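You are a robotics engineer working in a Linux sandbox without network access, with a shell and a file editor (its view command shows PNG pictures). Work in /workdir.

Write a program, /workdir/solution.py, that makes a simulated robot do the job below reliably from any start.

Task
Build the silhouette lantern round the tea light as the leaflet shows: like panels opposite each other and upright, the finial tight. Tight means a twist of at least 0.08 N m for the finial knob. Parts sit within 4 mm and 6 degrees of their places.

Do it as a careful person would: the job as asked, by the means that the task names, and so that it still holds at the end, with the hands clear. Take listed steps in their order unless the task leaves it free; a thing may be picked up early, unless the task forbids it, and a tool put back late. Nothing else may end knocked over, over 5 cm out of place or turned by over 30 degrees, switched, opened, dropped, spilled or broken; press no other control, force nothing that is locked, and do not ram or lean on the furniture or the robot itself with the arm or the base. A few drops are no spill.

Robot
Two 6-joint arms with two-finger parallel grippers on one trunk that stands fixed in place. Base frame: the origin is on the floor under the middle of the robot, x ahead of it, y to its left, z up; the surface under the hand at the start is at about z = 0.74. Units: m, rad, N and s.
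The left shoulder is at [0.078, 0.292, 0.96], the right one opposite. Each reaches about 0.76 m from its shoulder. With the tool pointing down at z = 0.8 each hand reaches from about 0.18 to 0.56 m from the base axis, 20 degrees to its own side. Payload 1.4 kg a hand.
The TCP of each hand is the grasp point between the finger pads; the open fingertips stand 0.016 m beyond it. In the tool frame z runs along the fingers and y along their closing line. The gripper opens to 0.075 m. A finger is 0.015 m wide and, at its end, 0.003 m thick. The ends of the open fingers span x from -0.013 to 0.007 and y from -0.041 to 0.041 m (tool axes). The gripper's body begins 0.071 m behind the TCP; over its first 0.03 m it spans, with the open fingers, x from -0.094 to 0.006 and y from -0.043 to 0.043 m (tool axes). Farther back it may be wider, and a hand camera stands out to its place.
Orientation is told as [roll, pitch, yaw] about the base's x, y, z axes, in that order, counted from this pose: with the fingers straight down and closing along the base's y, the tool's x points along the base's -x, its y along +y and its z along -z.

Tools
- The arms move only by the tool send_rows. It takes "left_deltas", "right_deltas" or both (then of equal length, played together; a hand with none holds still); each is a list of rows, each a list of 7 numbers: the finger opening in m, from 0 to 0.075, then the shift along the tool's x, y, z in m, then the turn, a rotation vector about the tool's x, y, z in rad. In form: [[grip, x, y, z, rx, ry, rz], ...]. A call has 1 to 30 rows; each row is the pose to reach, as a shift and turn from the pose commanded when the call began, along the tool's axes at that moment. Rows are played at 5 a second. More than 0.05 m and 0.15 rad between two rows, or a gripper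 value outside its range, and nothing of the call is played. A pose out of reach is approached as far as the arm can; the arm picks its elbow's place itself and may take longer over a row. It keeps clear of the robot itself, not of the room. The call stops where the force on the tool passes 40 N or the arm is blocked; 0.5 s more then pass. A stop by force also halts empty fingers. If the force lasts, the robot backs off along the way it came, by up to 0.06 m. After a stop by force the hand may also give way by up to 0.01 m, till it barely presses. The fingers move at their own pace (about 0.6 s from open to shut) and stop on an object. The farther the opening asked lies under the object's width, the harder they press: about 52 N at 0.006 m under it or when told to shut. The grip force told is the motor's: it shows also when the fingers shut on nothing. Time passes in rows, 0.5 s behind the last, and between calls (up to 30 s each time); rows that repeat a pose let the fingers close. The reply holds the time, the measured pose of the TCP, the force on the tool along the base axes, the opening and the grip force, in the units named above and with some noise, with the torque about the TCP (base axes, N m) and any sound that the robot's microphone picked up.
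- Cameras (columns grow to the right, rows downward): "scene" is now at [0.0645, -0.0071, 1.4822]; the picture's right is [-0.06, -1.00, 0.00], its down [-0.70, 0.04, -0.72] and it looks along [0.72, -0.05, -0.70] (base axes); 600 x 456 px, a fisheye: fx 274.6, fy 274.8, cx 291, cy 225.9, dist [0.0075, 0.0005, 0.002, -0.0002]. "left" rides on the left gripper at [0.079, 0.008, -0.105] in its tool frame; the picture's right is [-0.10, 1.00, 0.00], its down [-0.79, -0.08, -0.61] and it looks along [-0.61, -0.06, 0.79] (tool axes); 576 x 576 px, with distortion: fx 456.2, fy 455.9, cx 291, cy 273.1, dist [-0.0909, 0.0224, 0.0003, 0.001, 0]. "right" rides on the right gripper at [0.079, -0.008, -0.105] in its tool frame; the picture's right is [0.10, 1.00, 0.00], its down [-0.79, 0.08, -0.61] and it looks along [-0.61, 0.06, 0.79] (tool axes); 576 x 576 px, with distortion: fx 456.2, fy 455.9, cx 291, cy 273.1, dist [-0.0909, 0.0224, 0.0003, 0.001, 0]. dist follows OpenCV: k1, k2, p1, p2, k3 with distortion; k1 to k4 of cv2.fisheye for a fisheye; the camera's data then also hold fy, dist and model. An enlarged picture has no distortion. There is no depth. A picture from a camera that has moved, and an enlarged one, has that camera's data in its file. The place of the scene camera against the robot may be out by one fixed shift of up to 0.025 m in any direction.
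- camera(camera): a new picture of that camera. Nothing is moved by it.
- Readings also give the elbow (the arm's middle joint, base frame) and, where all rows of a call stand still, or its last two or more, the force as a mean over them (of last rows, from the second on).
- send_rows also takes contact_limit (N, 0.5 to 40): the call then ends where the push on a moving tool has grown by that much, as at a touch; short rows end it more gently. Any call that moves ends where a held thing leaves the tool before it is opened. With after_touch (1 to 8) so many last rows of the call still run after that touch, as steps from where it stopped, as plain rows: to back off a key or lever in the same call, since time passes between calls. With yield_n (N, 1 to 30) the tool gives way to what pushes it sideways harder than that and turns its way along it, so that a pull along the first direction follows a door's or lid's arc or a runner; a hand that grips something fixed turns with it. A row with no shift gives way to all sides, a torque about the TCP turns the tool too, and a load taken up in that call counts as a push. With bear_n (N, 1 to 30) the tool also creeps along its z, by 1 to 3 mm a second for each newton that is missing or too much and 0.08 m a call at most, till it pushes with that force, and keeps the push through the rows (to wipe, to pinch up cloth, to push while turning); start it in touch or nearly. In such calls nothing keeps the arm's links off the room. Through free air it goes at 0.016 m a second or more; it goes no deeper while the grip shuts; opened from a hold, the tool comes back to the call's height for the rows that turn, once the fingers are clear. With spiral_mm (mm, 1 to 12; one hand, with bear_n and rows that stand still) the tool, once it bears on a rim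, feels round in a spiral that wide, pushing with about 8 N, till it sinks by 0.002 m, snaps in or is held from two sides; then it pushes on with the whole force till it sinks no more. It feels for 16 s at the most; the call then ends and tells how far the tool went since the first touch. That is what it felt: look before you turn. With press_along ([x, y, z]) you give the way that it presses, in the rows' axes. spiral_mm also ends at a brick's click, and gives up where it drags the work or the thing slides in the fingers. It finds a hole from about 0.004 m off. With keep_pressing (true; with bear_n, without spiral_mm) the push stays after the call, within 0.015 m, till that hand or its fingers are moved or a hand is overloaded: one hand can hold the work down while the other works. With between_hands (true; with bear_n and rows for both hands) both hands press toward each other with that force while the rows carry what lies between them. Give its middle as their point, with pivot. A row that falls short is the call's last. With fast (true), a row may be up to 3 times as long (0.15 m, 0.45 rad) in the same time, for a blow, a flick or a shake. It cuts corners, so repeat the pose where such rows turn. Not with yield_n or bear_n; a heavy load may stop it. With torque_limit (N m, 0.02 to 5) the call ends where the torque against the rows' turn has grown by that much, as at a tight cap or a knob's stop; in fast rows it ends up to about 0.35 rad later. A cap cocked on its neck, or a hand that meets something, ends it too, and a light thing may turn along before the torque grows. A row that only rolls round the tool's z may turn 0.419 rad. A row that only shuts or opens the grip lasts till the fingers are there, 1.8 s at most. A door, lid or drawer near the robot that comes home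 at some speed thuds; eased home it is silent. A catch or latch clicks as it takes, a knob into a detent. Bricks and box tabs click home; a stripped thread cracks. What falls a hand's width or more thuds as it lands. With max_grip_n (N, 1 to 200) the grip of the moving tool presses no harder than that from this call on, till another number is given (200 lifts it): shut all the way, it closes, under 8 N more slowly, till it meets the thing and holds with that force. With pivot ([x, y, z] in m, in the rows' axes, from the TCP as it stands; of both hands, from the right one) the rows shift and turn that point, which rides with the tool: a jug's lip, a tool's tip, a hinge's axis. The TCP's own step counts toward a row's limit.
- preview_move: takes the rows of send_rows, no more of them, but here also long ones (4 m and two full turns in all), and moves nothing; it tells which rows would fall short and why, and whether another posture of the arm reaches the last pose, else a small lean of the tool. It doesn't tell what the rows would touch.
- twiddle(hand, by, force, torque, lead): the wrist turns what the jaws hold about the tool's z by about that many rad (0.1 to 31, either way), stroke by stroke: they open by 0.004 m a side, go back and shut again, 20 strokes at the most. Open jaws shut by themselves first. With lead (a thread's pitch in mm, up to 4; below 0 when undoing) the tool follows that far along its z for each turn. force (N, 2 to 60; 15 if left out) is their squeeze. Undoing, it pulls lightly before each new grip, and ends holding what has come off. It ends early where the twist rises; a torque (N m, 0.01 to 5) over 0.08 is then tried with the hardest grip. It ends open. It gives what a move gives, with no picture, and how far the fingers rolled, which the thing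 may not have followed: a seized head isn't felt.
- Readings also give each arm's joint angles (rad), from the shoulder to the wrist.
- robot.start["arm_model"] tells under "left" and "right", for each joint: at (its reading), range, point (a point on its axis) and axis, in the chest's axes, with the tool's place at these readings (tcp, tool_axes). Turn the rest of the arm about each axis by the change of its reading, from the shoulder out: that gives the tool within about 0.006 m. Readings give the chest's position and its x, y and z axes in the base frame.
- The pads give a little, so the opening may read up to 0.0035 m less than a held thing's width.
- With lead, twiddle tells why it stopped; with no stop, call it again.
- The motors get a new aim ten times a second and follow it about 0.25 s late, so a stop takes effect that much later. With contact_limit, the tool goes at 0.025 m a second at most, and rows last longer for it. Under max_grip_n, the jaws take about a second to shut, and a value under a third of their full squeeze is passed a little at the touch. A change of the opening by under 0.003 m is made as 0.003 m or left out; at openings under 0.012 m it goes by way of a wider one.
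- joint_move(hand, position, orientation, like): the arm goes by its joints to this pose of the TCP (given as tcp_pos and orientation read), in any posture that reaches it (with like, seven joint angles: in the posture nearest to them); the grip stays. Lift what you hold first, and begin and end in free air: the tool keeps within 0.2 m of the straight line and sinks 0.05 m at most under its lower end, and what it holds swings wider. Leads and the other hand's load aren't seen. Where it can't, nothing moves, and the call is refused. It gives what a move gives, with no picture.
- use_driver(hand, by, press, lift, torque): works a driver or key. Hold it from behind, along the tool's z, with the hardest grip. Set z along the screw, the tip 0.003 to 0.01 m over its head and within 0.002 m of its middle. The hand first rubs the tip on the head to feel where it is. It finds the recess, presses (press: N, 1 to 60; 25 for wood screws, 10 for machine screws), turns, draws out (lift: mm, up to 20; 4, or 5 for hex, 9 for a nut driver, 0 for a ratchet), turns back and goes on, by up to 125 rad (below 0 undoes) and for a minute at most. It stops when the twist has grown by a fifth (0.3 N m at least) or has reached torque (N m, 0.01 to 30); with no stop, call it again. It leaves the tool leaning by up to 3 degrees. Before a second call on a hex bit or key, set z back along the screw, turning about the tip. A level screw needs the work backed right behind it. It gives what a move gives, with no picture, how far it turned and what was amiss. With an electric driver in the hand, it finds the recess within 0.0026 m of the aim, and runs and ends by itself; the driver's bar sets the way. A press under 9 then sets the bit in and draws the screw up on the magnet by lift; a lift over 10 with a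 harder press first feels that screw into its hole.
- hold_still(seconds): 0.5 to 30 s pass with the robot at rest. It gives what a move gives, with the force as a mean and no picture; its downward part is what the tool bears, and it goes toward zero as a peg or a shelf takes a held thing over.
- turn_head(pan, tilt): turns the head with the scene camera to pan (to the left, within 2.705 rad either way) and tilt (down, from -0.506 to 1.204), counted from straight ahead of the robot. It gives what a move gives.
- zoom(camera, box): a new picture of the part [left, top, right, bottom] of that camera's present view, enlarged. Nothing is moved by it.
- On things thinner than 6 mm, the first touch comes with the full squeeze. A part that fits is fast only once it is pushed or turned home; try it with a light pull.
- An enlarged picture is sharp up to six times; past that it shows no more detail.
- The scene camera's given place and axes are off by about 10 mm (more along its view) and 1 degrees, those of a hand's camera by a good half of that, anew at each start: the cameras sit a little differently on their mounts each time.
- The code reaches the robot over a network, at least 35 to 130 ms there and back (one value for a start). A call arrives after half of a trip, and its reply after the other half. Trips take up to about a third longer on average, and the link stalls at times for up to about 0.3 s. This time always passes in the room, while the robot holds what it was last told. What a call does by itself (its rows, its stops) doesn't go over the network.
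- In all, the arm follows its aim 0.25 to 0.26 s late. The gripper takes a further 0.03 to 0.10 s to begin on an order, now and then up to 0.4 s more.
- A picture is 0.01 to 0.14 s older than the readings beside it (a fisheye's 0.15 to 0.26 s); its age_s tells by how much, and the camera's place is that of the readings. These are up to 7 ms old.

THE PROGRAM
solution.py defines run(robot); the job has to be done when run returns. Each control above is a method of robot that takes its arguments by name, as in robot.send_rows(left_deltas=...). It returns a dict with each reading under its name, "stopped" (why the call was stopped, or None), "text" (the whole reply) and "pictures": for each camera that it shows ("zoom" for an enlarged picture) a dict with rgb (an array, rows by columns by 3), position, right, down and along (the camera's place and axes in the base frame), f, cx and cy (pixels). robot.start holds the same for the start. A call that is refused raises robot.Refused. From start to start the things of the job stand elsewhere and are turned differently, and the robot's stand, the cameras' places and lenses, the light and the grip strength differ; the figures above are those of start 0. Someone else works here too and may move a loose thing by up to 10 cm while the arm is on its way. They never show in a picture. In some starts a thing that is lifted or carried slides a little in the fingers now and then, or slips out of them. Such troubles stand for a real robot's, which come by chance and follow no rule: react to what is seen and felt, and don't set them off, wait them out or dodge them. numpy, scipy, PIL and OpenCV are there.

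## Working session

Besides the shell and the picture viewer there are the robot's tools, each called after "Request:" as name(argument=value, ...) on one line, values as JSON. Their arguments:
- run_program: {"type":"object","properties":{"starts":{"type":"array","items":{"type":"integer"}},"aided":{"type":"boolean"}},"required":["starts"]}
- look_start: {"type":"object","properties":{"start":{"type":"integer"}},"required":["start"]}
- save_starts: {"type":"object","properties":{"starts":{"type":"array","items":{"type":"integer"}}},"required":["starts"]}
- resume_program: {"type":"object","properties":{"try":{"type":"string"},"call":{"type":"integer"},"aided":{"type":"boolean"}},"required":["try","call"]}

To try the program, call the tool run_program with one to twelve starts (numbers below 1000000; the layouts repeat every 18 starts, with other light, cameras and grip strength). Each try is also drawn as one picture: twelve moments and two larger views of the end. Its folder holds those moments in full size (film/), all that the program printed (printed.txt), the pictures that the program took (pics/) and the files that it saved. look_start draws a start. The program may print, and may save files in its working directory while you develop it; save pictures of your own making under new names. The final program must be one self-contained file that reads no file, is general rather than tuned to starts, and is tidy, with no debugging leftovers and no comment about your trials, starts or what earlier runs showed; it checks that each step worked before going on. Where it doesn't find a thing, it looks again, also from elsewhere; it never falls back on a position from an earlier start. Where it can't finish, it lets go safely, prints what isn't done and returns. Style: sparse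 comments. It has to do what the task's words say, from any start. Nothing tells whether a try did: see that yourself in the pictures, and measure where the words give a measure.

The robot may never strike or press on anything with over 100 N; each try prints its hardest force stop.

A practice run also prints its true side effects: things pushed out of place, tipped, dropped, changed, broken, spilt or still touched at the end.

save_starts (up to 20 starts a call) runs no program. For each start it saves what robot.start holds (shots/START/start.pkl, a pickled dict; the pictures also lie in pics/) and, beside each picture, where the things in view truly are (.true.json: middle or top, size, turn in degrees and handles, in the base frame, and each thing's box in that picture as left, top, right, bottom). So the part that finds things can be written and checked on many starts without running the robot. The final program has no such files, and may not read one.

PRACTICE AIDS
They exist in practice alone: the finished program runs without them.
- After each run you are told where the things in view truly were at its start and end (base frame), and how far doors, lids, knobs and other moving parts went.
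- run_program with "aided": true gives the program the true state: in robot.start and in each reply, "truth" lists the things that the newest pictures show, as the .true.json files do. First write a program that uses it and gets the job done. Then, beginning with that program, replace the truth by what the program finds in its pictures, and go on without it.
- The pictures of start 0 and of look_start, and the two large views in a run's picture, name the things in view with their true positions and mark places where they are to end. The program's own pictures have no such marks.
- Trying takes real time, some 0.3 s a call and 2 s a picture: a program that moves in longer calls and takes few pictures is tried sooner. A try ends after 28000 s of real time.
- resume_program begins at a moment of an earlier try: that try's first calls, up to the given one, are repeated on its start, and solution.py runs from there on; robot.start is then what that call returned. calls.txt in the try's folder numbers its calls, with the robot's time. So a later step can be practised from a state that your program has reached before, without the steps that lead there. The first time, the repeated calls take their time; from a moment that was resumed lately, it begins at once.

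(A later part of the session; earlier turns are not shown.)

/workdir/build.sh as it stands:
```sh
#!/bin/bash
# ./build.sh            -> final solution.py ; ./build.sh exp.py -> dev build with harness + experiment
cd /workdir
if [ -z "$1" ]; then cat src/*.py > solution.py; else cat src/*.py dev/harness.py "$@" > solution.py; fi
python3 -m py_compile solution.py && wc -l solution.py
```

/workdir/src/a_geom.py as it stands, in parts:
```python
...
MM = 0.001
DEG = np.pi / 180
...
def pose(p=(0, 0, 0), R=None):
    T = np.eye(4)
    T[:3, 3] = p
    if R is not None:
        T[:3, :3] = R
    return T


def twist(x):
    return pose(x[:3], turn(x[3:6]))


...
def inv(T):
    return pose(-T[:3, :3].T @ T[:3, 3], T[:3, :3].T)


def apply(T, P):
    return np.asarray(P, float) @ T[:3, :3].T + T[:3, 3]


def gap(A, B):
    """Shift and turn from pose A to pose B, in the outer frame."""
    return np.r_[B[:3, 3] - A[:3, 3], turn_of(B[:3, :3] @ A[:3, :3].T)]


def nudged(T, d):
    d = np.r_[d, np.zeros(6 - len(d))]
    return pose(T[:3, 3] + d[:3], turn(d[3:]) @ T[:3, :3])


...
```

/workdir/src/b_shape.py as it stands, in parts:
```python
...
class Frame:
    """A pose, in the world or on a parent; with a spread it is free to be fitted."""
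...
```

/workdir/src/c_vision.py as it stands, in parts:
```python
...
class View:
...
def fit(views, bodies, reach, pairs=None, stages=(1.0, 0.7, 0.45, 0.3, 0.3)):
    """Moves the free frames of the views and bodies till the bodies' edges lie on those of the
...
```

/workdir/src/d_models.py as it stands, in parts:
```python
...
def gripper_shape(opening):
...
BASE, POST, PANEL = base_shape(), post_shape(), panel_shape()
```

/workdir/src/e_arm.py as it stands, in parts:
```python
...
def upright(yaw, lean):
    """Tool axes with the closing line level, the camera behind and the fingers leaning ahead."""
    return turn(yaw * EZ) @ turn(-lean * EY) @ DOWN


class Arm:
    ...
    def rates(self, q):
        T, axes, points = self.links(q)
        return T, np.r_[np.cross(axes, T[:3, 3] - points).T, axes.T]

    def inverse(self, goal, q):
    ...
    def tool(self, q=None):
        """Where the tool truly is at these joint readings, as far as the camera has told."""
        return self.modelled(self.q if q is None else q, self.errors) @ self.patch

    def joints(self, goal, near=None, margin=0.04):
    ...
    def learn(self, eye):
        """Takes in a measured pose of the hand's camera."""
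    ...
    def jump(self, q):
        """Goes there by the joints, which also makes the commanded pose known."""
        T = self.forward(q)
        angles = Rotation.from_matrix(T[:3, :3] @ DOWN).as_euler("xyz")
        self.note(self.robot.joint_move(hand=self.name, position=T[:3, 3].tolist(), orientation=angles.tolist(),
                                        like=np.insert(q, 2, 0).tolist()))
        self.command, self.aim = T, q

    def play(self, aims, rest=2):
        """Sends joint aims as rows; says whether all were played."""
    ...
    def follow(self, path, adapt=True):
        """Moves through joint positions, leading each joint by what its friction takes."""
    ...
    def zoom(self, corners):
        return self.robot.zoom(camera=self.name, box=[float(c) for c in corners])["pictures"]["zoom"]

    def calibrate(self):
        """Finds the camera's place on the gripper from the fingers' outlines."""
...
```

```bash
cd /workdir && cat runs/005_start0/printed.txt | cut -c1-220 | head -200
```

```text
left calib True [ 1.64 -7.32  9.89 -1.5  10.04 -3.5 ]
right calib True [-2.31  7.13 -4.13 -7.24 -5.    8.  ]
left sup 0.98 pred err [-12.49  -4.83  -2.22 -47.94   0.04  87.3 ] miss q [  1.83  -6.13  11.39  -8.13 -11.   -13.46]
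left sup 0.98 pred err [1.95 0.59 1.26 6.33 9.06 2.77] miss q [-1.94 12.41 -0.59 -4.01  9.47 13.9 ]
left sup 0.98 pred err [ 0.43  0.77 -1.98  4.61 -0.99 -1.96] miss q [ -1.09   0.05   2.49   5.46  -9.77 -12.18]
left sup 0.97 pred err [ 0.07  1.06  1.9  -2.02  1.09 -5.61] miss q [ 1.51 -3.82 -1.2   1.06  6.39 11.53]
left sup 0.98 pred err [ 0.14  0.71 -0.18 -2.33 -3.41  6.97] miss q [-0.78  2.09  0.64  3.72  0.42 -1.99]
errors [-14.65  -5.32   6.16 -27.94 -19.37  77.2   -9.24   3.11   0.37   1.62   0.51   0.08   2.27  -2.33  -2.21]
0 0 ask [ 4.08 -6.47 -7.2   7.32 10.03  8.33] miss [-1.32  3.76  0.74  4.68 -0.3   1.03] lead [  9.35 -17.32 -17.39   8.89  13.41  13.76] mm [-1.07  1.36 -1.5 ]
0 1 ask [ 1.32 -3.76 -0.74 -4.68  0.3  -1.03] miss [-0.05  3.75 -0.02  1.8  -3.75 -2.46] lead [  9.   -19.95 -17.15 -15.53   3.71 -10.94] mm [-0.86  0.07 -1.27]
0 2 ask [ 0.05 -3.75  0.02 -1.8   3.75  2.46] miss [ 0.3   2.14  1.76 -4.23  2.12  0.99] lead [  0.34 -20.96  -3.71 -10.76  11.19  13.07] mm [ 0.34 -0.02 -1.07]
1 0 ask [ -9.71   3.52   9.76 -10.34 -15.16 -13.92] miss [ 1.95 -0.02 -0.21  1.52  0.36  8.24] lead [ -9.65  14.76  13.46 -13.55 -13.76 -19.92] mm [-0.89 -0.55  0.03]
1 1 ask [-1.95  0.02  0.21 -1.52 -0.36 -8.24] miss [ 1.15 -1.57  1.24 -1.01  2.64  2.67] lead [-10.21  -1.21  -3.12 -12.09  -3.55 -18.55] mm [-0.09 -0.03  0.22]
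1 2 ask [-1.15  1.57 -1.24  1.01 -2.64 -2.67] miss [ 0.59  0.04 -1.07  2.01  0.44  0.1 ] lead [-10.46  14.72 -16.09   8.29 -14.09 -17.85] mm [-0.19 -0.02  0.22]
2 0 ask [ 32.05 -36.47  78.62 -55.78   4.53  26.36] miss [-0.16  4.22  2.52  2.25 -1.86 -2.9 ] lead [  9.15 -24.53  10.88 -14.64  13.69  16.27] mm [-1.43  1.08 -2.01]
2 1 ask [ 0.16 -4.22 -2.52 -2.25  1.86  2.9 ] miss [-2.81  1.76  0.13 -0.27  0.61 -0.37] lead [  2.22 -25.03 -16.54 -13.69  12.52  15.77] mm [ 0.59  0.9  -0.59]
2 2 ask [ 2.81 -1.76 -0.13  0.27 -0.61  0.37] miss [ 1.39 -1.9   0.25 -0.23 -3.14 -0.99] lead [  7.7  -22.6   -2.68  -2.21 -10.82  -0.08] mm [-0.51 -0.81  0.54]
3 0 ask [-29.59  39.03 -81.43  61.78   5.51 -21.79] miss [-4.58 -2.19 -3.37 -3.61  0.81 -1.18] lead [ -5.7   16.92 -13.13  12.5   11.9  -16.63] mm [2.81 0.   1.64]
3 1 ask [ 4.58  2.19  3.37  3.61 -0.81  1.18] miss [ 2.15 -1.73 -2.68  0.04 -3.04  0.34] lead [ 5.97 17.99 14.32 11.38 -8.72 15.32] mm [-0.01 -1.64  1.23]
3 2 ask [-2.15  1.73  2.68 -0.04  3.04 -0.34] miss [-2.56  1.7  -0.83 -1.33  4.01  1.4 ] lead [-4.52 15.78 14.35  0.14  8.13 -2.18] mm [ 1.29  0.87 -0.31]
4 0 ask [-11.37   4.23  12.7  -34.19 -18.57  -8.96] miss [ 4.24 -4.11  0.79 -0.65  3.38 -3.81] lead [ -9.53  20.39  13.31 -13.13 -13.01 -13.18] mm [-0.26 -0.76  1.18]
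4 1 ask [-4.24  4.11 -0.79  0.65 -3.38  3.81] miss [-1.84  1.6  -0.93  0.51 -1.84 -0.19] lead [ -6.42  17.56 -13.21  10.88 -10.15  15.62] mm [ 0.26  0.24 -0.31]
4 2 ask [ 1.84 -1.6   0.93 -0.51  1.84  0.19] miss [ 2.09 -1.37  4.51 -4.27 -0.49 -1.15] lead [  4.53 -21.81   9.04  -9.05   9.82   1.76] mm [-0.76 -0.37 -0.61]
5 0 ask [ 15.42  -5.23 -15.44  39.9   12.47  13.08] miss [-3.61  3.05 -1.15  3.04 -2.59  1.3 ] lead [  8.76 -25.26 -12.34   7.99  12.26  14.25] mm [ 0.    0.98 -0.76]
5 1 ask [ 3.61 -3.05  1.15 -3.04  2.59 -1.3 ] miss [-0.03  0.47 -0.44  2.11  1.26 -1.96] lead [  7.71 -24.82  10.83 -12.44  10.22 -12.36] mm [-0.11  0.49 -0.07]
5 2 ask [ 0.03 -0.47  0.44 -2.11 -1.26  1.96] miss [-2.23 -1.84  0.94 -0.23 -3.17 -1.03] lead [  2.59 -22.84   9.76 -11.58  -7.53  15.67] mm [0.1  0.29 0.36]
6 0 ask [ 25.68 -11.67  -2.93  14.48  48.8   40.53] miss [ 0.85 -2.66  3.29 -5.27 -0.41  1.78] lead [  6.85 -20.73 -15.98  14.17  11.01  13.59] mm [ 0.01 -0.6   0.11]
6 1 ask [-0.85  2.66 -3.29  5.27  0.41 -1.78] miss [-4.95  1.09  0.16  2.86 -0.12 -2.19] lead [ -2.02  16.95 -15.15   9.74  11.   -10.76] mm [ 0.51  1.92 -0.43]
6 2 ask [ 4.95 -1.09 -0.16 -2.86  0.12  2.19] miss [ 0.74 -1.15  1.38  1.27 -1.89  0.53] lead [  6.36 -20.38  -3.92 -12.92   3.13  13.59] mm [-0.9  -0.01 -0.01]
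7 0 ask [-32.83  19.41  -7.6  -10.76 -48.9  -42.65] miss [ 3.78 -5.45  7.68 -4.83  4.17  6.83] lead [ -7.28  22.73 -22.78  -7.71 -12.65 -18.24] mm [-1.34 -0.1  -0.06]
7 1 ask [-3.78  5.45 -7.68  4.83 -4.17 -6.83] miss [ 4.3   1.7  -1.98 -0.01  0.86 -0.53] lead [-10.45  19.4  -17.32  10.6  -12.26 -15.08] mm [-0.43 -1.37 -0.06]
7 2 ask [-4.3  -1.7   1.98  0.01 -0.86  0.53] miss [ 0.28  0.46  0.52 -2.92 -1.23  0.49] lead [ -9.44 -21.19   9.52   3.64 -10.78  13.26] mm [ 0.18 -0.56 -0.24]
8 0 ask [-39.56  -5.62  -0.58  -7.24 -20.39 -29.25] miss [-2.19  3.69 -0.56  2.72  2.01  0.66] lead [ -7.16 -24.73 -17.36 -11.88 -13.15 -15.9 ] mm [ 0.02  1.32 -1.13]
8 1 ask [ 2.19 -3.69  0.56 -2.72 -2.01 -0.66] miss [ 3.7   3.23 -0.92  4.41 -2.63 -2.39] lead [  2.89 -26.85  10.59 -15.47  -9.92 -13.31] mm [-1.79 -0.69 -0.91]
8 2 ask [-3.7  -3.23  0.92 -4.41  2.63  2.39] miss [-2.06 -2.16  2.35 -5.3   0.63  0.34] lead [ -5.75 -23.72   7.97  -8.85  10.34  13.07] mm [1.03 0.24 0.22]
9 0 ask [50.67 -2.84 10.78  8.36 28.5  28.  ] miss [-3.3   1.06 -4.24 -3.97 -3.11 -6.8 ] lead [  7.3  -25.43  12.91  14.57  13.65  19.97] mm [ 2.39 -0.76  0.79]
9 1 ask [ 3.3  -1.06  4.24  3.97  3.11  6.8 ] miss [-2.54 -0.24  0.12 -1.76 -1.99  2.5 ] lead [  8.85 -24.88  11.52  15.13  14.71  14.87] mm [0.58 0.09 0.07]
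9 2 ask [ 2.54  0.24 -0.12  1.76  1.99 -2.5 ] miss [-2.19  2.12 -2.36  3.28 -1.97 -1.25] lead [ 10.28  -4.64  -0.63  11.32  16.08 -12.78] mm [ 0.17  0.49 -0.16]
lead [[ -6.37 -24.95 -17.52 -10.44 -10.71 -13.16]
 [  9.62  19.91  11.56  12.31  15.49  15.62]]
right sup 0.98 pred err [-2.01 -3.1   0.35 -9.43 13.76 -2.36] miss q [  7.81 -12.28  18.58 -11.91  -5.63  -6.81]
right sup 0.98 pred err [ 1.93 -0.58  1.43 -7.98 -3.24 -1.57] miss q [-0.52 15.21 -3.36  5.52  8.27  7.66]
right sup 0.98 pred err [ 2.48 -0.9  -1.17  1.25  2.91  1.65] miss q [-4.52 -7.23  6.93  0.45 -6.73 -6.78]
right sup 0.96 pred err [-1.13 -1.3  -0.87 -1.3  -3.54  6.  ] miss q [-0.79  2.47 -0.02 -0.16  2.37 -1.57]
right sup 0.98 pred err [-0.36  0.73  0.33 -0.59 -3.61 -5.4 ] miss q [ 2.07  1.52  1.06  0.55 -2.28 -1.35]
errors [-0.07 -1.73  5.55  7.67 -2.86  1.3   1.58 -1.77 -0.34  1.49  0.43 -0.18  0.33  5.64 -0.16]
0 0 ask [ -6.78 -28.02  -4.6   43.17   1.13  -2.5 ] miss [-0.51 10.46 -0.54  0.7   2.71  1.47] lead [ -8.02 -28.38 -20.6   18.6   10.43  -8.63] mm [-0.09 -0.94 -3.57]
0 1 ask [  0.51 -10.46   0.54  -0.7   -2.71  -1.47] miss [ 4.49  7.51  1.66 -5.7  -1.02  1.4 ] lead [  2.48 -29.64  12.7  -13.85  -8.24  -9.59] mm [-1.18  1.54 -2.99]
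0 2 ask [-4.49 -7.51 -1.66  5.7   1.02 -1.4 ] miss [-1.03  5.25 -2.77  3.12  2.51 -0.04] lead [ -7.15 -31.58 -18.    15.69   8.73  -9.13] mm [ 0.41 -0.73 -1.19]
1 0 ask [  9.07  33.63 -11.23 -33.6    0.36   0.64] miss [-1.89  3.12  3.77 -0.72 -1.35  2.37] lead [  5.72  16.21 -22.6  -14.84   1.82  11.03] mm [-0.58 -1.21 -2.08]
1 1 ask [ 1.89 -3.12 -3.77  0.72  1.35 -2.37] miss [-2.46  0.46  0.87  0.82 -1.61  0.82] lead [  7.61 -30.46 -22.34  15.81  11.09  -9.96] mm [ 0.12 -0.81 -0.4 ]
1 2 ask [ 2.46 -0.46 -0.87 -0.82  1.61 -0.82] miss [-0.02 -0.68 -3.69  1.57  0.16 -0.74] lead [  6.9  -29.64 -18.39 -16.63  10.45  -8.97] mm [0.63 0.58 1.17]
2 0 ask [ -8.14  -9.66 -24.32  40.57  13.8  -26.7 ] miss [ 1.57  0.29 -2.96  0.01 -1.23  4.03] lead [ -9.02 -30.13 -16.54  16.04  11.73 -13.22] mm [-0.1   1.34  0.66]
2 1 ask [-1.57 -0.29  2.96 -0.01  1.23 -4.03] miss [ 1.73 -0.04  0.4  -2.07  2.74  0.33] lead [-10.28  -6.41  12.8    2.02   8.62 -12.34] mm [ 0.1   0.43 -0.04]
2 2 ask [-1.73  0.04 -0.4   2.07 -2.74 -0.33] miss [ 1.18 -0.01  0.3  -1.99  0.12  1.73] lead [-10.94  -6.44  -2.55  18.03  -8.67  -1.98] mm [-0.1   0.64 -0.04]
3 0 ask [ 10.13   5.25  37.21 -48.8  -14.05  34.47] miss [ 0.16 -3.96  6.04  2.49  2.24 -1.44] lead [  6.73  21.11   6.88 -18.65 -10.87  13.18] mm [-1.24 -1.91 -0.17]
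3 1 ask [-0.16  3.96 -6.04 -2.49 -2.24  1.44] miss [-1.43 -0.4   1.4  -1.48  0.67  2.75] lead [ -0.48  20.33 -18.83 -16.42 -10.86  10.  ] mm [ 0.36 -0.4  -0.19]
3 2 ask [ 1.43  0.4  -1.4   1.48 -0.67 -2.75] miss [ 0.42 -1.01  2.7  -2.37 -3.28 -4.14] lead [  6.35  21.21 -21.11  19.81  -7.39  -8.11] mm [-0.54  0.18 -0.29]
4 0 ask [ 14.25 -39.62  43.51 -30.38  -9.22 -12.09] miss [ 1.51 -2.03 -9.08  6.31  2.33  4.8 ] lead [  4.97 -28.02  17.8  -23.18 -10.7  -14.14] mm [0.73 1.43 2.97]
4 1 ask [-1.51  2.03  9.08 -6.31 -2.33 -4.8 ] miss [-4.37 -0.01  2.77 -4.69 -2.53 -0.78] lead [ -6.22  20.92  10.15 -16.38  -7.48 -11.92] mm [ 1.11 -0.66 -0.61]
4 2 ask [ 4.37  0.01 -2.77  4.69  2.53  0.78] miss [ 0.73 -1.47  1.2   0.43  0.93  4.11] lead [  4.7   -2.39 -21.5   18.67   8.51   6.72] mm [-0.48 -0.07  0.2 ]
5 0 ask [-16.03  42.16 -45.02  31.28   8.61   5.67] miss [ 2.53  3.42 -4.85  3.38  0.84 -0.07] lead [-10.06  17.5  -16.29  15.42   7.95   8.02] mm [-0.29  0.9  -0.05]
5 1 ask [-2.53 -3.42  4.85 -3.38 -0.84  0.07] miss [ 0.46 -0.11 -0.23 -1.79 -1.02 -0.18] lead [ -9.76 -28.51  11.21 -16.    -7.21  -1.9 ] mm [0.1  0.61 0.13]
5 2 ask [-0.46  0.11  0.23  1.79  1.02  0.18] miss [-2.84 -0.92  2.41 -1.56  0.55 -1.41] lead [-6.78 -4.09 -5.71 17.99  7.66 -0.67] mm [ 0.69 -1.08 -0.26]
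6 0 ask [ -4.2   19.23   1.63   1.45   3.28 -22.03] miss [ 2.86 -6.   -0.08  2.59 -2.64 -3.26] lead [-10.5   24.52  11.22  14.93  10.47  -8.9 ] mm [-1.06  0.88  2.14]
6 1 ask [-2.86  6.    0.08 -2.59  2.64  3.26] miss [-0.31  0.42 -1.39  2.52 -2.01 -0.5 ] lead [ -9.33  22.3   -1.89 -19.05  11.68   8.5 ] mm [-0.28 -0.01  0.16]
6 2 ask [ 0.31 -0.42  1.39 -2.52  2.01  0.5 ] miss [ 1.18 -0.92  0.63 -4.04  2.71  1.88] lead [ -3.43 -27.62  10.57 -14.26   8.36   6.47] mm [0.53 0.69 0.23]
7 0 ask [  2.38 -26.34   2.75   4.89  -4.    18.55] miss [ 1.16 -0.72 -1.88  1.38  0.13 -1.77] lead [  3.76 -27.18  12.64  14.33  -7.65   8.81] mm [-0.03  0.47  0.72]
7 1 ask [-1.16  0.72  1.88 -1.38 -0.13  1.77] miss [-4.19  2.29 -1.78  0.3   0.51 -0.16] lead [ -5.23  20.13  13.86 -15.77   0.27   8.44] mm [ 1.46 -0.91 -0.37]
7 2 ask [ 4.19 -2.29  1.78 -0.3  -0.51  0.16] miss [ 1.36 -1.18 -0.72 -0.31  0.5  -0.63] lead [  2.75 -26.22  14.05  -0.16  -8.11  -0.12] mm [-0.03  0.57  0.62]
8 0 ask [ 28.99 -19.27  48.28 -30.18   2.67  29.37] miss [-5.99  3.77 -2.28  2.84 -1.48 -3.34] lead [  9.15 -30.34  16.11 -18.52  10.66  11.73] mm [ 1.44 -1.61 -0.8 ]
8 1 ask [ 5.99 -3.77  2.28 -2.84  1.48  3.34] miss [-2.37 -0.83  2.15 -1.82  1.37  1.98] lead [  9.72 -28.38  13.28 -15.85   8.84   8.75] mm [ 0.65 -0.81 -0.22]
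8 2 ask [ 2.37  0.83 -2.15  1.82 -1.37 -1.98] miss [-1.03  1.68  1.82 -2.32 -3.75 -1.51] lead [ 10.04  19.14 -19.56  17.07  -4.21  -8.36] mm [-0.25 -0.03 -1.01]
9 0 ask [-33.8   19.99 -53.3   34.23  -8.27 -31.17] miss [-2.51 -1.4  -0.62 -0.24  0.29  2.97] lead [ -3.98  21.04 -18.39  16.61  -5.63 -11.78] mm [ 0.89 -0.32  0.67]
9 1 ask [ 2.51  1.4   0.62  0.24 -0.29 -2.97] miss [ 4.5   2.33  1.58 -2.07  3.07 -0.84] lead [  5.23  18.29  12.34   2.14  -1.21 -10.05] mm [-0.99  0.65 -1.21]
9 2 ask [-4.5  -2.33 -1.58  2.07 -3.07  0.84] miss [ -2.12  -0.03 -11.22   8.05   1.88   1.4 ] lead [ -2.61 -28.6   -7.36   8.49  -7.42   7.94] mm [1.9  0.49 2.76]
lead [[ -3.25 -28.61 -14.38 -16.39  -6.86 -10.3 ]
 [  6.58  18.99  12.82  12.34   9.26   8.36]]
calls 96 cpu 3 fits 16
```

View /workdir/start0/pics/000_scene.png

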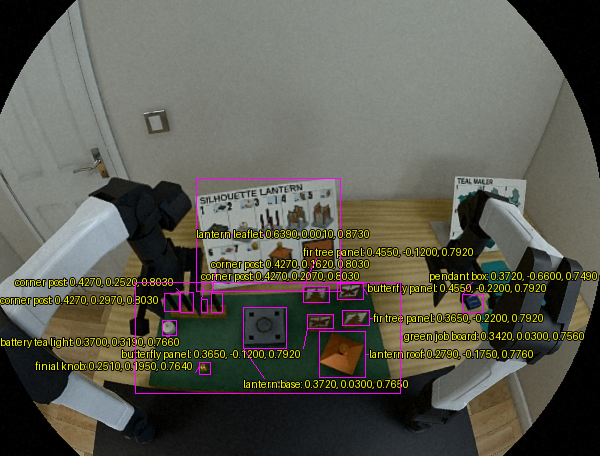

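```bash
cd /workdir && cat mont.py && ls runs/*/pics | head -150 | tr '\n' ' ' && cat shots/0/pics/*scene.true.json | head -c 5000; ls shots/0/pics
```

```text
import sys
from PIL import Image
def mont(files,out,cols=3,size=None):
    ims=[Image.open(f).convert('RGB') if isinstance(f,str) else Image.fromarray(f) for f in files]
    if size: ims=[i.resize((size,int(i.height*size/i.width)),Image.LANCZOS) for i in ims]
    w=max(i.width for i in ims);h=max(i.height for i in ims)
    rows=(len(ims)+cols-1)//cols
    M=Image.new('RGB',(w*cols,h*rows))
    for k,i in enumerate(ims): M.paste(i,((k%cols)*w,(k//cols)*h))
    M.save(out)
if __name__=='__main__':
    mont(sys.argv[4:],sys.argv[1],int(sys.argv[2]),int(sys.argv[3]) or None)
runs/002_start0/pics: 000_left.json 000_left.png 000_right.json 000_right.png 000_scene.json 000_scene.png 001_zoom.json 001_zoom.png 002_zoom.json 002_zoom.png 003_zoom.json 003_zoom.png 004_zoom.json 004_zoom.png 005_zoom.json 005_zoom.png 006_zoom.json 006_zoom.png 007_zoom.json 007_zoom.png 008_zoom.json 008_zoom.png 009_zoom.json 009_zoom.png 010_zoom.json 010_zoom.png  runs/003_start0/pics: 000_left.json 000_left.png 000_right.json 000_right.png 000_scene.json 000_scene.png 002_left.json 002_left.png 003_zoom.json 003_zoom.png 005_left.json 005_left.png 006_zoom.json 006_zoom.png 010_left.json 010_left.png 012_left.json 012_left.png 013_zoom.json 013_zoom.png 016_left.json 016_left.png 017_zoom.json 017_zoom.png 019_left.json 019_left.png 021_left.json 021_left.png 024_right.json 024_right.png 026_right.json 026_right.png 029_right.json 029_right.png 030_scene.json 030_scene.png  runs/004_start0/pics: 000_left.json 000_left.png 000_right.json 000_right.png 000_scene.json 000_scene.png 006_zoom.json 006_zoom.png 009_zoom.json 009_zoom.png 013_zoom.json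 013_zoom.png 016_zoom.json 016_zoom.png 017_left.json 017_left.png 019_zoom.json 019_zoom.png 021_zoom.json 021_zoom.png 023_zoom.json 023_zoom.png 026_zoom.json 026_zoom.png 027_left.json 027_left.png 029_zoom.json 029_zoom.png 031_zoom.json 031_zoom.png 033_zoom.json 033_zoom.png 036_zoom.json 036_zoom.png 037_left.json 037_left.png 039_zoom.json 039_zoom.png 041_zoom.json 041_zoom.png 043_zoom.json 043_zoom.png 046_zoom.json 046_zoom.png 047_left.json 047_left.png 049_zoom.json 049_zoom.png 051_zoom.json 051_zoom.png 053_zoom.json 053_zoom.png 056_zoom.json 056_zoom.png 059_zoom.json 059_zoom.png 062_zoom.json 062_zoom.png 066_zoom.json 066_zoom.png 069_zoom.json 069_zoom.png 073_zoom.json 073_zoom.png 076_zoom.json 076_zoom.png 079_zoom.json 079_zoom.png 083_zoom.json 083_zoom.png 086_zoom.json 086_zoom.png 090_zoom.json 090_zoom.png 093_zoom.json 093_zoom.png 096_zoom.json 096_zoom.png 100_zoom.json 100_zoom.png 103_zoom.json 103_zoom.png 107_zoom.json {"time_s": 0.0, "things": [{"name": "battery tea light", "centre": [0.37, 0.319, 0.766], "size": [0.038, 0.038, 0.035], "yaw": 70.0, "tilt": 0, "foot_top_z": [0.749, 0.784], "box": [162, 320, 176, 335]}, {"name": "corner post", "centre": [0.427, 0.297, 0.803], "size": [0.012, 0.012, 0.108], "yaw": -90.0, "tilt": 0, "foot_top_z": [0.749, 0.857], "box": [164, 293, 179, 311]}, {"name": "corner post", "centre": [0.427, 0.252, 0.803], "size": [0.012, 0.012, 0.108], "yaw": -90.0, "tilt": 0, "foot_top_z": [0.749, 0.857], "box": [180, 292, 193, 312]}, {"name": "corner post", "centre": [0.427, 0.207, 0.803], "size": [0.012, 0.012, 0.108], "yaw": -90.0, "tilt": 0, "foot_top_z": [0.749, 0.857], "box": [201, 299, 207, 312]}, {"name": "corner post", "centre": [0.427, 0.162, 0.803], "size": [0.012, 0.012, 0.108], "yaw": -90.0, "tilt":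 0, "foot_top_z": [0.749, 0.857], "box": [211, 293, 222, 312]}, {"name": "fir tree panel", "centre": [0.455, -0.12, 0.792], "size": [0.065, 0.002, 0.086], "yaw": -90.0, "tilt": 3, "foot_top_z": [0.749, 0.835], "box": [303, 286, 329, 302]}, {"name": "butterfly panel", "centre": [0.455, -0.22, 0.792], "size": [0.065, 0.002, 0.086], "yaw": -90.0, "tilt": 3, "foot_top_z": [0.749, 0.835], "box": [337, 283, 363, 299]}, {"name": "fir tree panel", "centre": [0.365, -0.22, 0.792], "size": [0.065, 0.002, 0.086], "yaw": -90.0, "tilt": 3, "foot_top_z": [0.749, 0.835], "box": [342, 310, 369, 325]}, {"name": "butterfly panel", "centre": [0.365, -0.12, 0.792], "size": [0.065, 0.002, 0.086], "yaw": -90.0, "tilt": 3, "foot_top_z": [0.749, 0.835], "box": [307, 314, 333, 328]}, {"name": "lantern roof", "centre": [0.279, -0.175, 0.776], "size": [0.096, 0.096, 0.055], "yaw": 60.0, "tilt": 0, "foot_top_z": [0.749, 0.804], "box": [319, 331, 365, 377]}, {"name": "finial knob", "centre": [0.251, 0.195, 0.764], "size": [0.026, 0.026, 0.031], "yaw": 125.0, "tilt": 0, "foot_top_z": [0.749, 0.78], "box": [199, 362, 210, 374]}, {"name": "lantern base", "centre": [0.372, 0.03, 0.765], "size": [0.112, 0.112, 0.032], "yaw": -90.0, "tilt": 0, "foot_top_z": [0.749, 0.781], "box": [243, 307, 286, 348]}, {"name": "green job board", "centre": [0.342, 0.03, 0.756], "size": [0.66, 0.3, 0.033], "yaw": -90.0, "tilt": 0, "foot_top_z": [0.74, 0.773], "box": [135, 282, 400, 393]}, {"name": "pendant box", "centre": [0.372, -0.66, 0.749], "size": [0.056, 0.04, 0.018], "yaw": -86.0, "tilt": 0, "foot_top_z": [0.74, 0.758], "box": [462, 294, 483, 312]}, {"name": "wax tin", "centre": [0.462, -0.66, 0.748], "size": [0.038, 0.038, 0.017], "yaw": -90.0, "tilt": 0, "foot_top_z": [0.74, 0.757]}, {"name": "lantern leaflet", "centre":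 [0.639, 0.001, 0.873], "size": [0.42, 0.193, 0.265], "yaw": -82.0, "tilt": 0, "foot_top_z": [0.74, 1.005], "box": [196, 178, 340, 291]}]}000_left.json
000_left.png
000_left.true.json
000_right.json
000_right.png
000_right.true.json
000_scene.json
000_scene.png
000_scene.true.json
```

```bash
cd /workdir && python3 mont.py /tmp/a.png 3 600 runs/002_start0/pics/00[1-9]_zoom.png && python3 mont.py /tmp/b.png 3 600 runs/003_start0/pics/0{03,06,13,17}_zoom.png runs/003_start0/pics/0{24,26}_right.png
```

```text
(no output)
```

View /tmp/a.png

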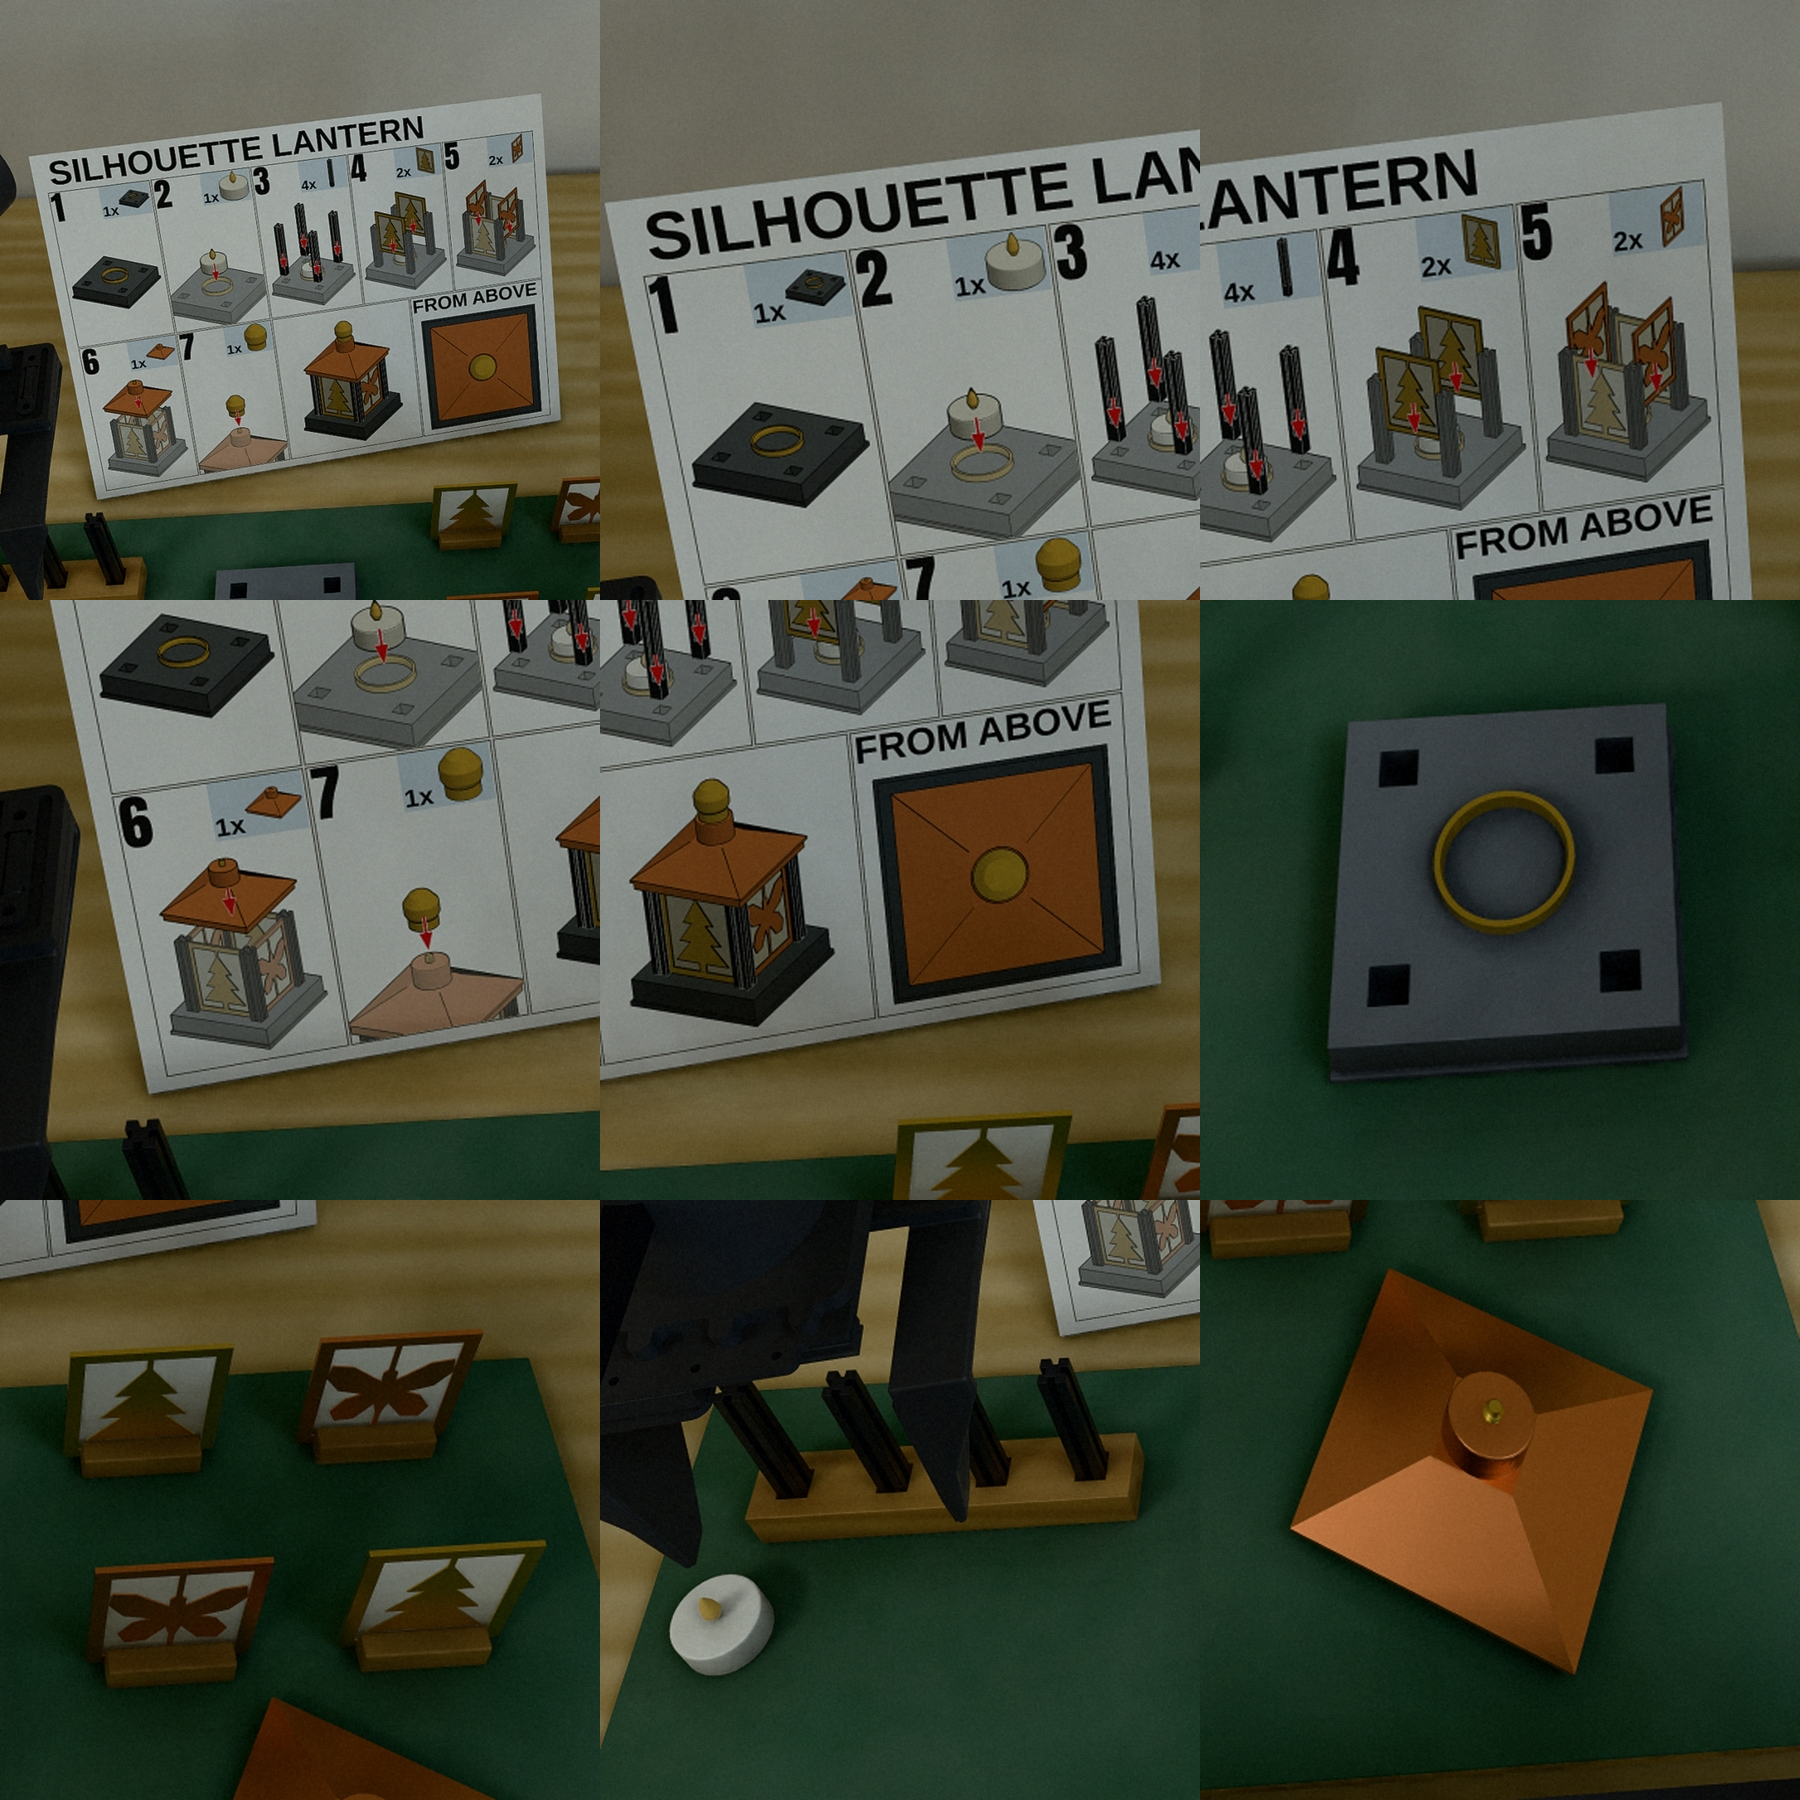

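View /tmp/b.png

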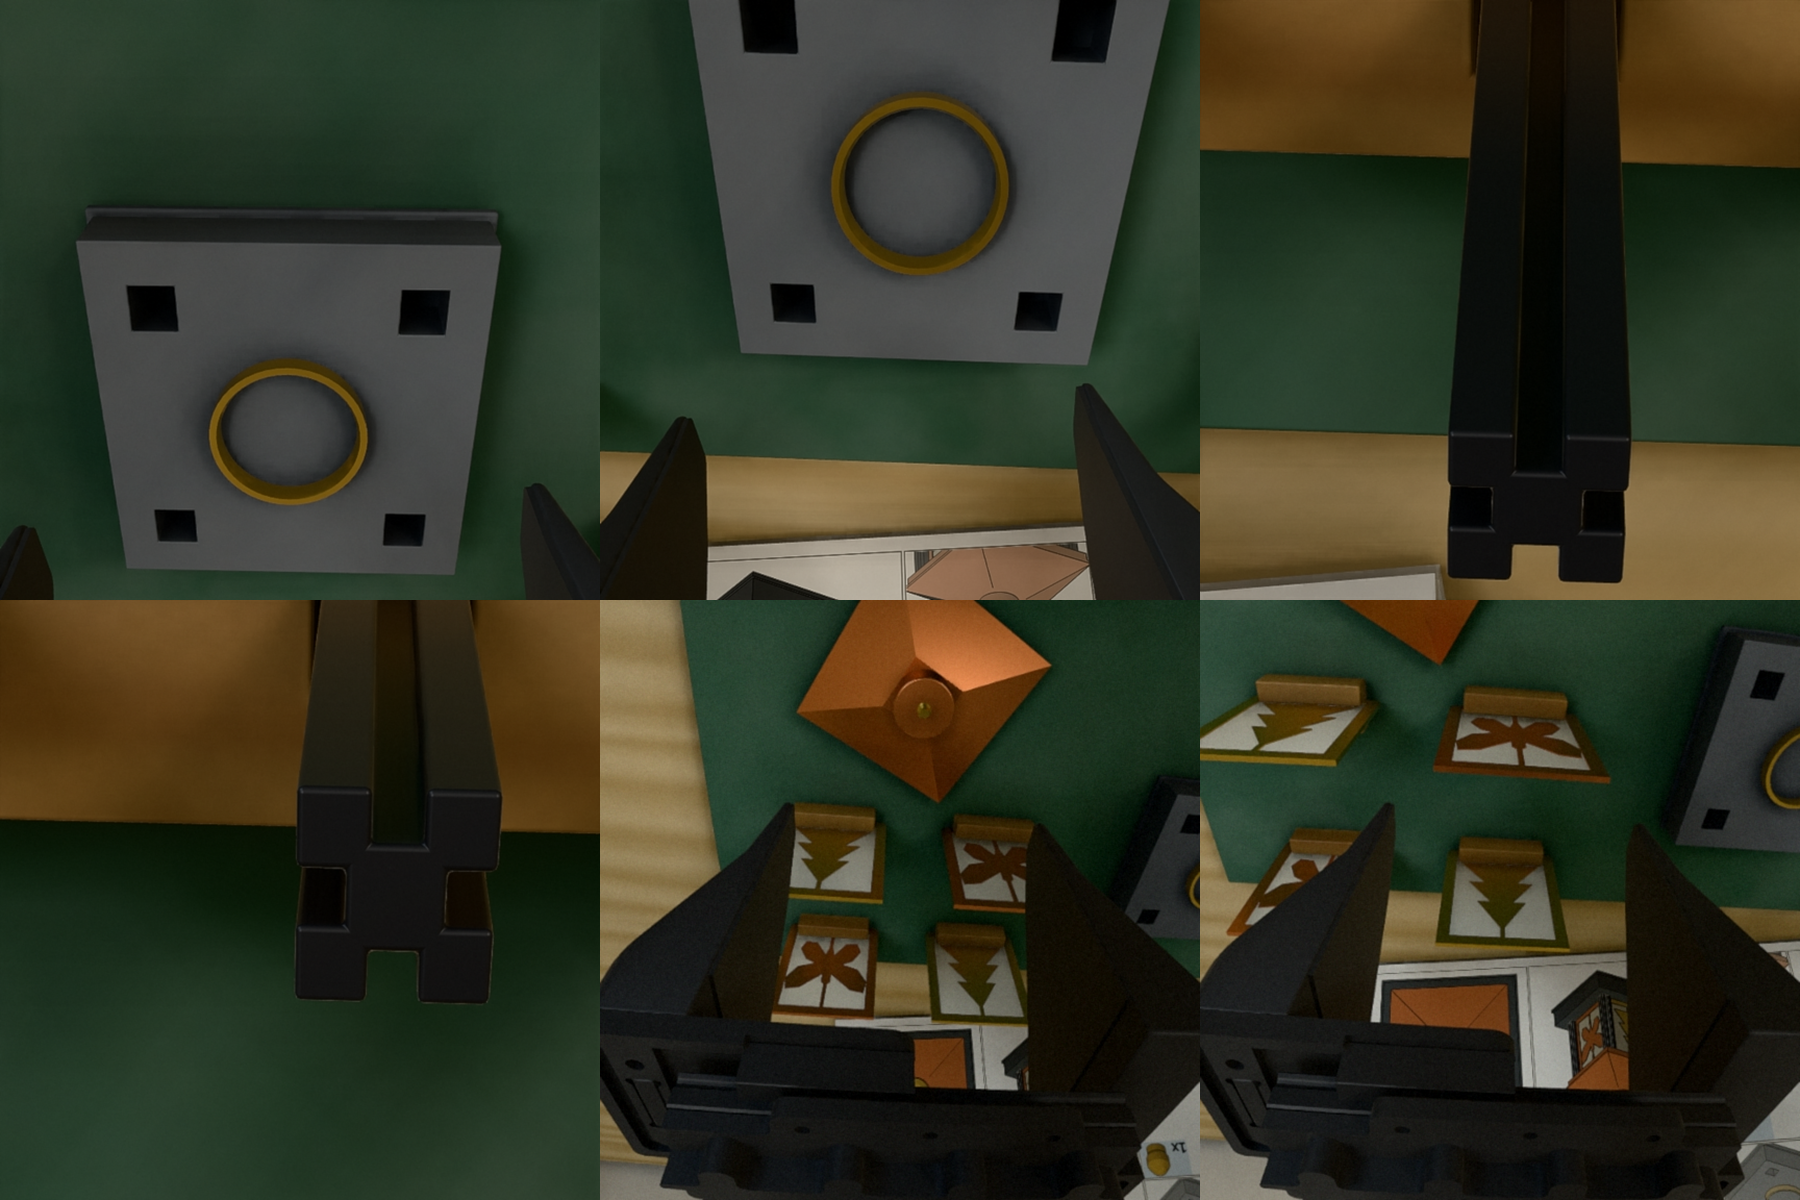

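```bash
cd /workdir && cat > dev/exp2.py <<'EOF'
def dev_main(robot):
    tr = {t['name']: t for t in robot.truth}
    B = pose(np.array(tr['lantern base']['centre']) + [0, 0, .01])
    arms = [Arm(robot, 'left'), Arm(robot, 'right')]
    home = lambda a: a.joints(pose([.3, a.side * .34, .97], upright(0, 0)))
    D = {}
    for a in arms:
        a.jump(home(a)); a.calibrate()
    rng = np.random.default_rng(0)
    def look(a, reach=.012):
        eye = Frame(a.tool() @ a.mount, [20, 20, 20, 80, 80, 80])
        v = View(a.zoom([60, 20, 520, 480]), eye); base = Frame(B, shape=BASE)
        fit([v], [base, Frame(inv(a.mount), parent=eye, shape=gripper_shape(a.width))], reach)
        return eye.T
    def shoot(a, p, yaw, lean, d, half):
        R = upright(yaw * DEG, lean * DEG)
        G = pose(p - R @ [-.055 * d / .15 + .02, 0, d], R); q = a.joints(G)
        if q is None: print('no ik', p, yaw, lean); return
        a.follow([q], adapt=False)
        P = apply(inv(a.tool() @ a.mount), p); c = P[:2] / P[2] * 440 + [290, 274]; h = half / P[2] * 440
        pic = a.zoom(np.clip(np.r_[c - h, c + h], 0, 576)); D.setdefault('shots', []).append((pic['call'], a.tool() @ a.mount, p))
    for a in arms:
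        for k, (yaw, lean, d) in enumerate([(-30, 10, .16), (-80, 25, .15), (0, 25, .15), (-45, 40, .17), (-45, 15, .12)]):
            R = upright(a.side * yaw * DEG, lean * DEG)
            G = pose(B[:3, 3] - R @ [-.055 * d / .15, 0, d], R); q = a.joints(G)
            a.follow([q], adapt=False); a.learn(look(a, .04 if k == 0 else .012))
        q0 = a.q.copy(); S = np.array([1, 1, -1, 1, 1, 1]) * np.array([.7, 1.2, 1, 1, .7, .7]); rows = []
        seq = list(np.arange(0, 40, 4)) + list(np.arange(40, -40, -4)) + list(np.arange(-40, 41, 4))
        if a.name == 'right':
            for s in seq:
                a.play([q0 + S * s * MM], rest=1); q1 = a.q.copy(); r = a.reply; T = look(a) @ inv(a.mount); e = a.errors
                qt = a.inverse(pose(-e[6:9]) @ T @ inv(twist(e[9:])), a.q + e[:6]) - e[:6]
                rows.append(np.r_[a.aim - q0, q1 - q0, qt - q0, r[a.name + '_wrist_force'], r[a.name + '_moment']])
            D['loop'] = np.array(rows)
        rows = []
        for s in list(np.arange(40, -40, -1.5)) + list(np.arange(-40, 41, 1.5)):
            a.play([q0 + S * s * MM], rest=0); r = a.reply
            rows.append(np.r_[a.aim - q0, a.q - q0, r[a.name + '_wrist_force'], r[a.name + '_moment']])
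        D['fine' + a.name] = np.array(rows); D['J' + a.name] = a.rates(q0)[1]
        d = np.array([9, 23, -15, 14, 11, 12]) * MM; rows = []
        for per, hi, lo in ((1, 2.5, 1), (2, 1.5, .7), (3, 1.35, .7)):
            for k in range(7):
                c = q0 + rng.normal(size=6) * 3 * MM; n = 28 // per
                a.play([c + d * A * (-1) ** i for i, A in enumerate(np.linspace(hi, lo, n)) for _ in range(per)] + [c], rest=1)
                q1 = a.q.copy(); T = look(a)
                print(a.name, per, 'q-c', (q1 - c) * 1000, 'tcp', gap(a.tool(c), a.tool(q1))[:3] * 1000, 'true', gap(a.tool(c), T @ inv(a.mount))[:3] * 1000)
        if a.name == 'left':
            for name, half in (('battery tea light', .04), ('finial knob', .03)):
                for yaw, lean in ((-10, 0), (-60, 10), (-100, 25)):
                    a.follow([a.joints(nudged(a.tool(), [0, 0, max(0, .93 - a.tool()[2, 3])]), a.q)], adapt=False)
                    shoot(a, np.array(tr[name]['centre']), yaw, lean, .14, half)
        else:
            for yaw, lean in ((0, 0), (60, 15), (90, 35)):
                shoot(a, np.array(tr['lantern roof']['centre']), yaw, lean, .14, .08)
                shoot(a, np.array(tr['lantern roof']['centre']) + [0, 0, .02], yaw, lean, .12, .03)
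            for yaw, lean in ((0, 10), (0, 35), (80, 10)):
                shoot(a, np.array([.365, -.12, .8]), yaw, lean, .14, .06)
                shoot(a, np.array([.365, -.12, .835]), yaw, lean, .10, .045)
        a.follow([home(a)], adapt=False)
    pickle.dump(D, open('d.pkl', 'wb'))
EOF
./build.sh dev/exp2.py
```

```text
704 solution.py
```

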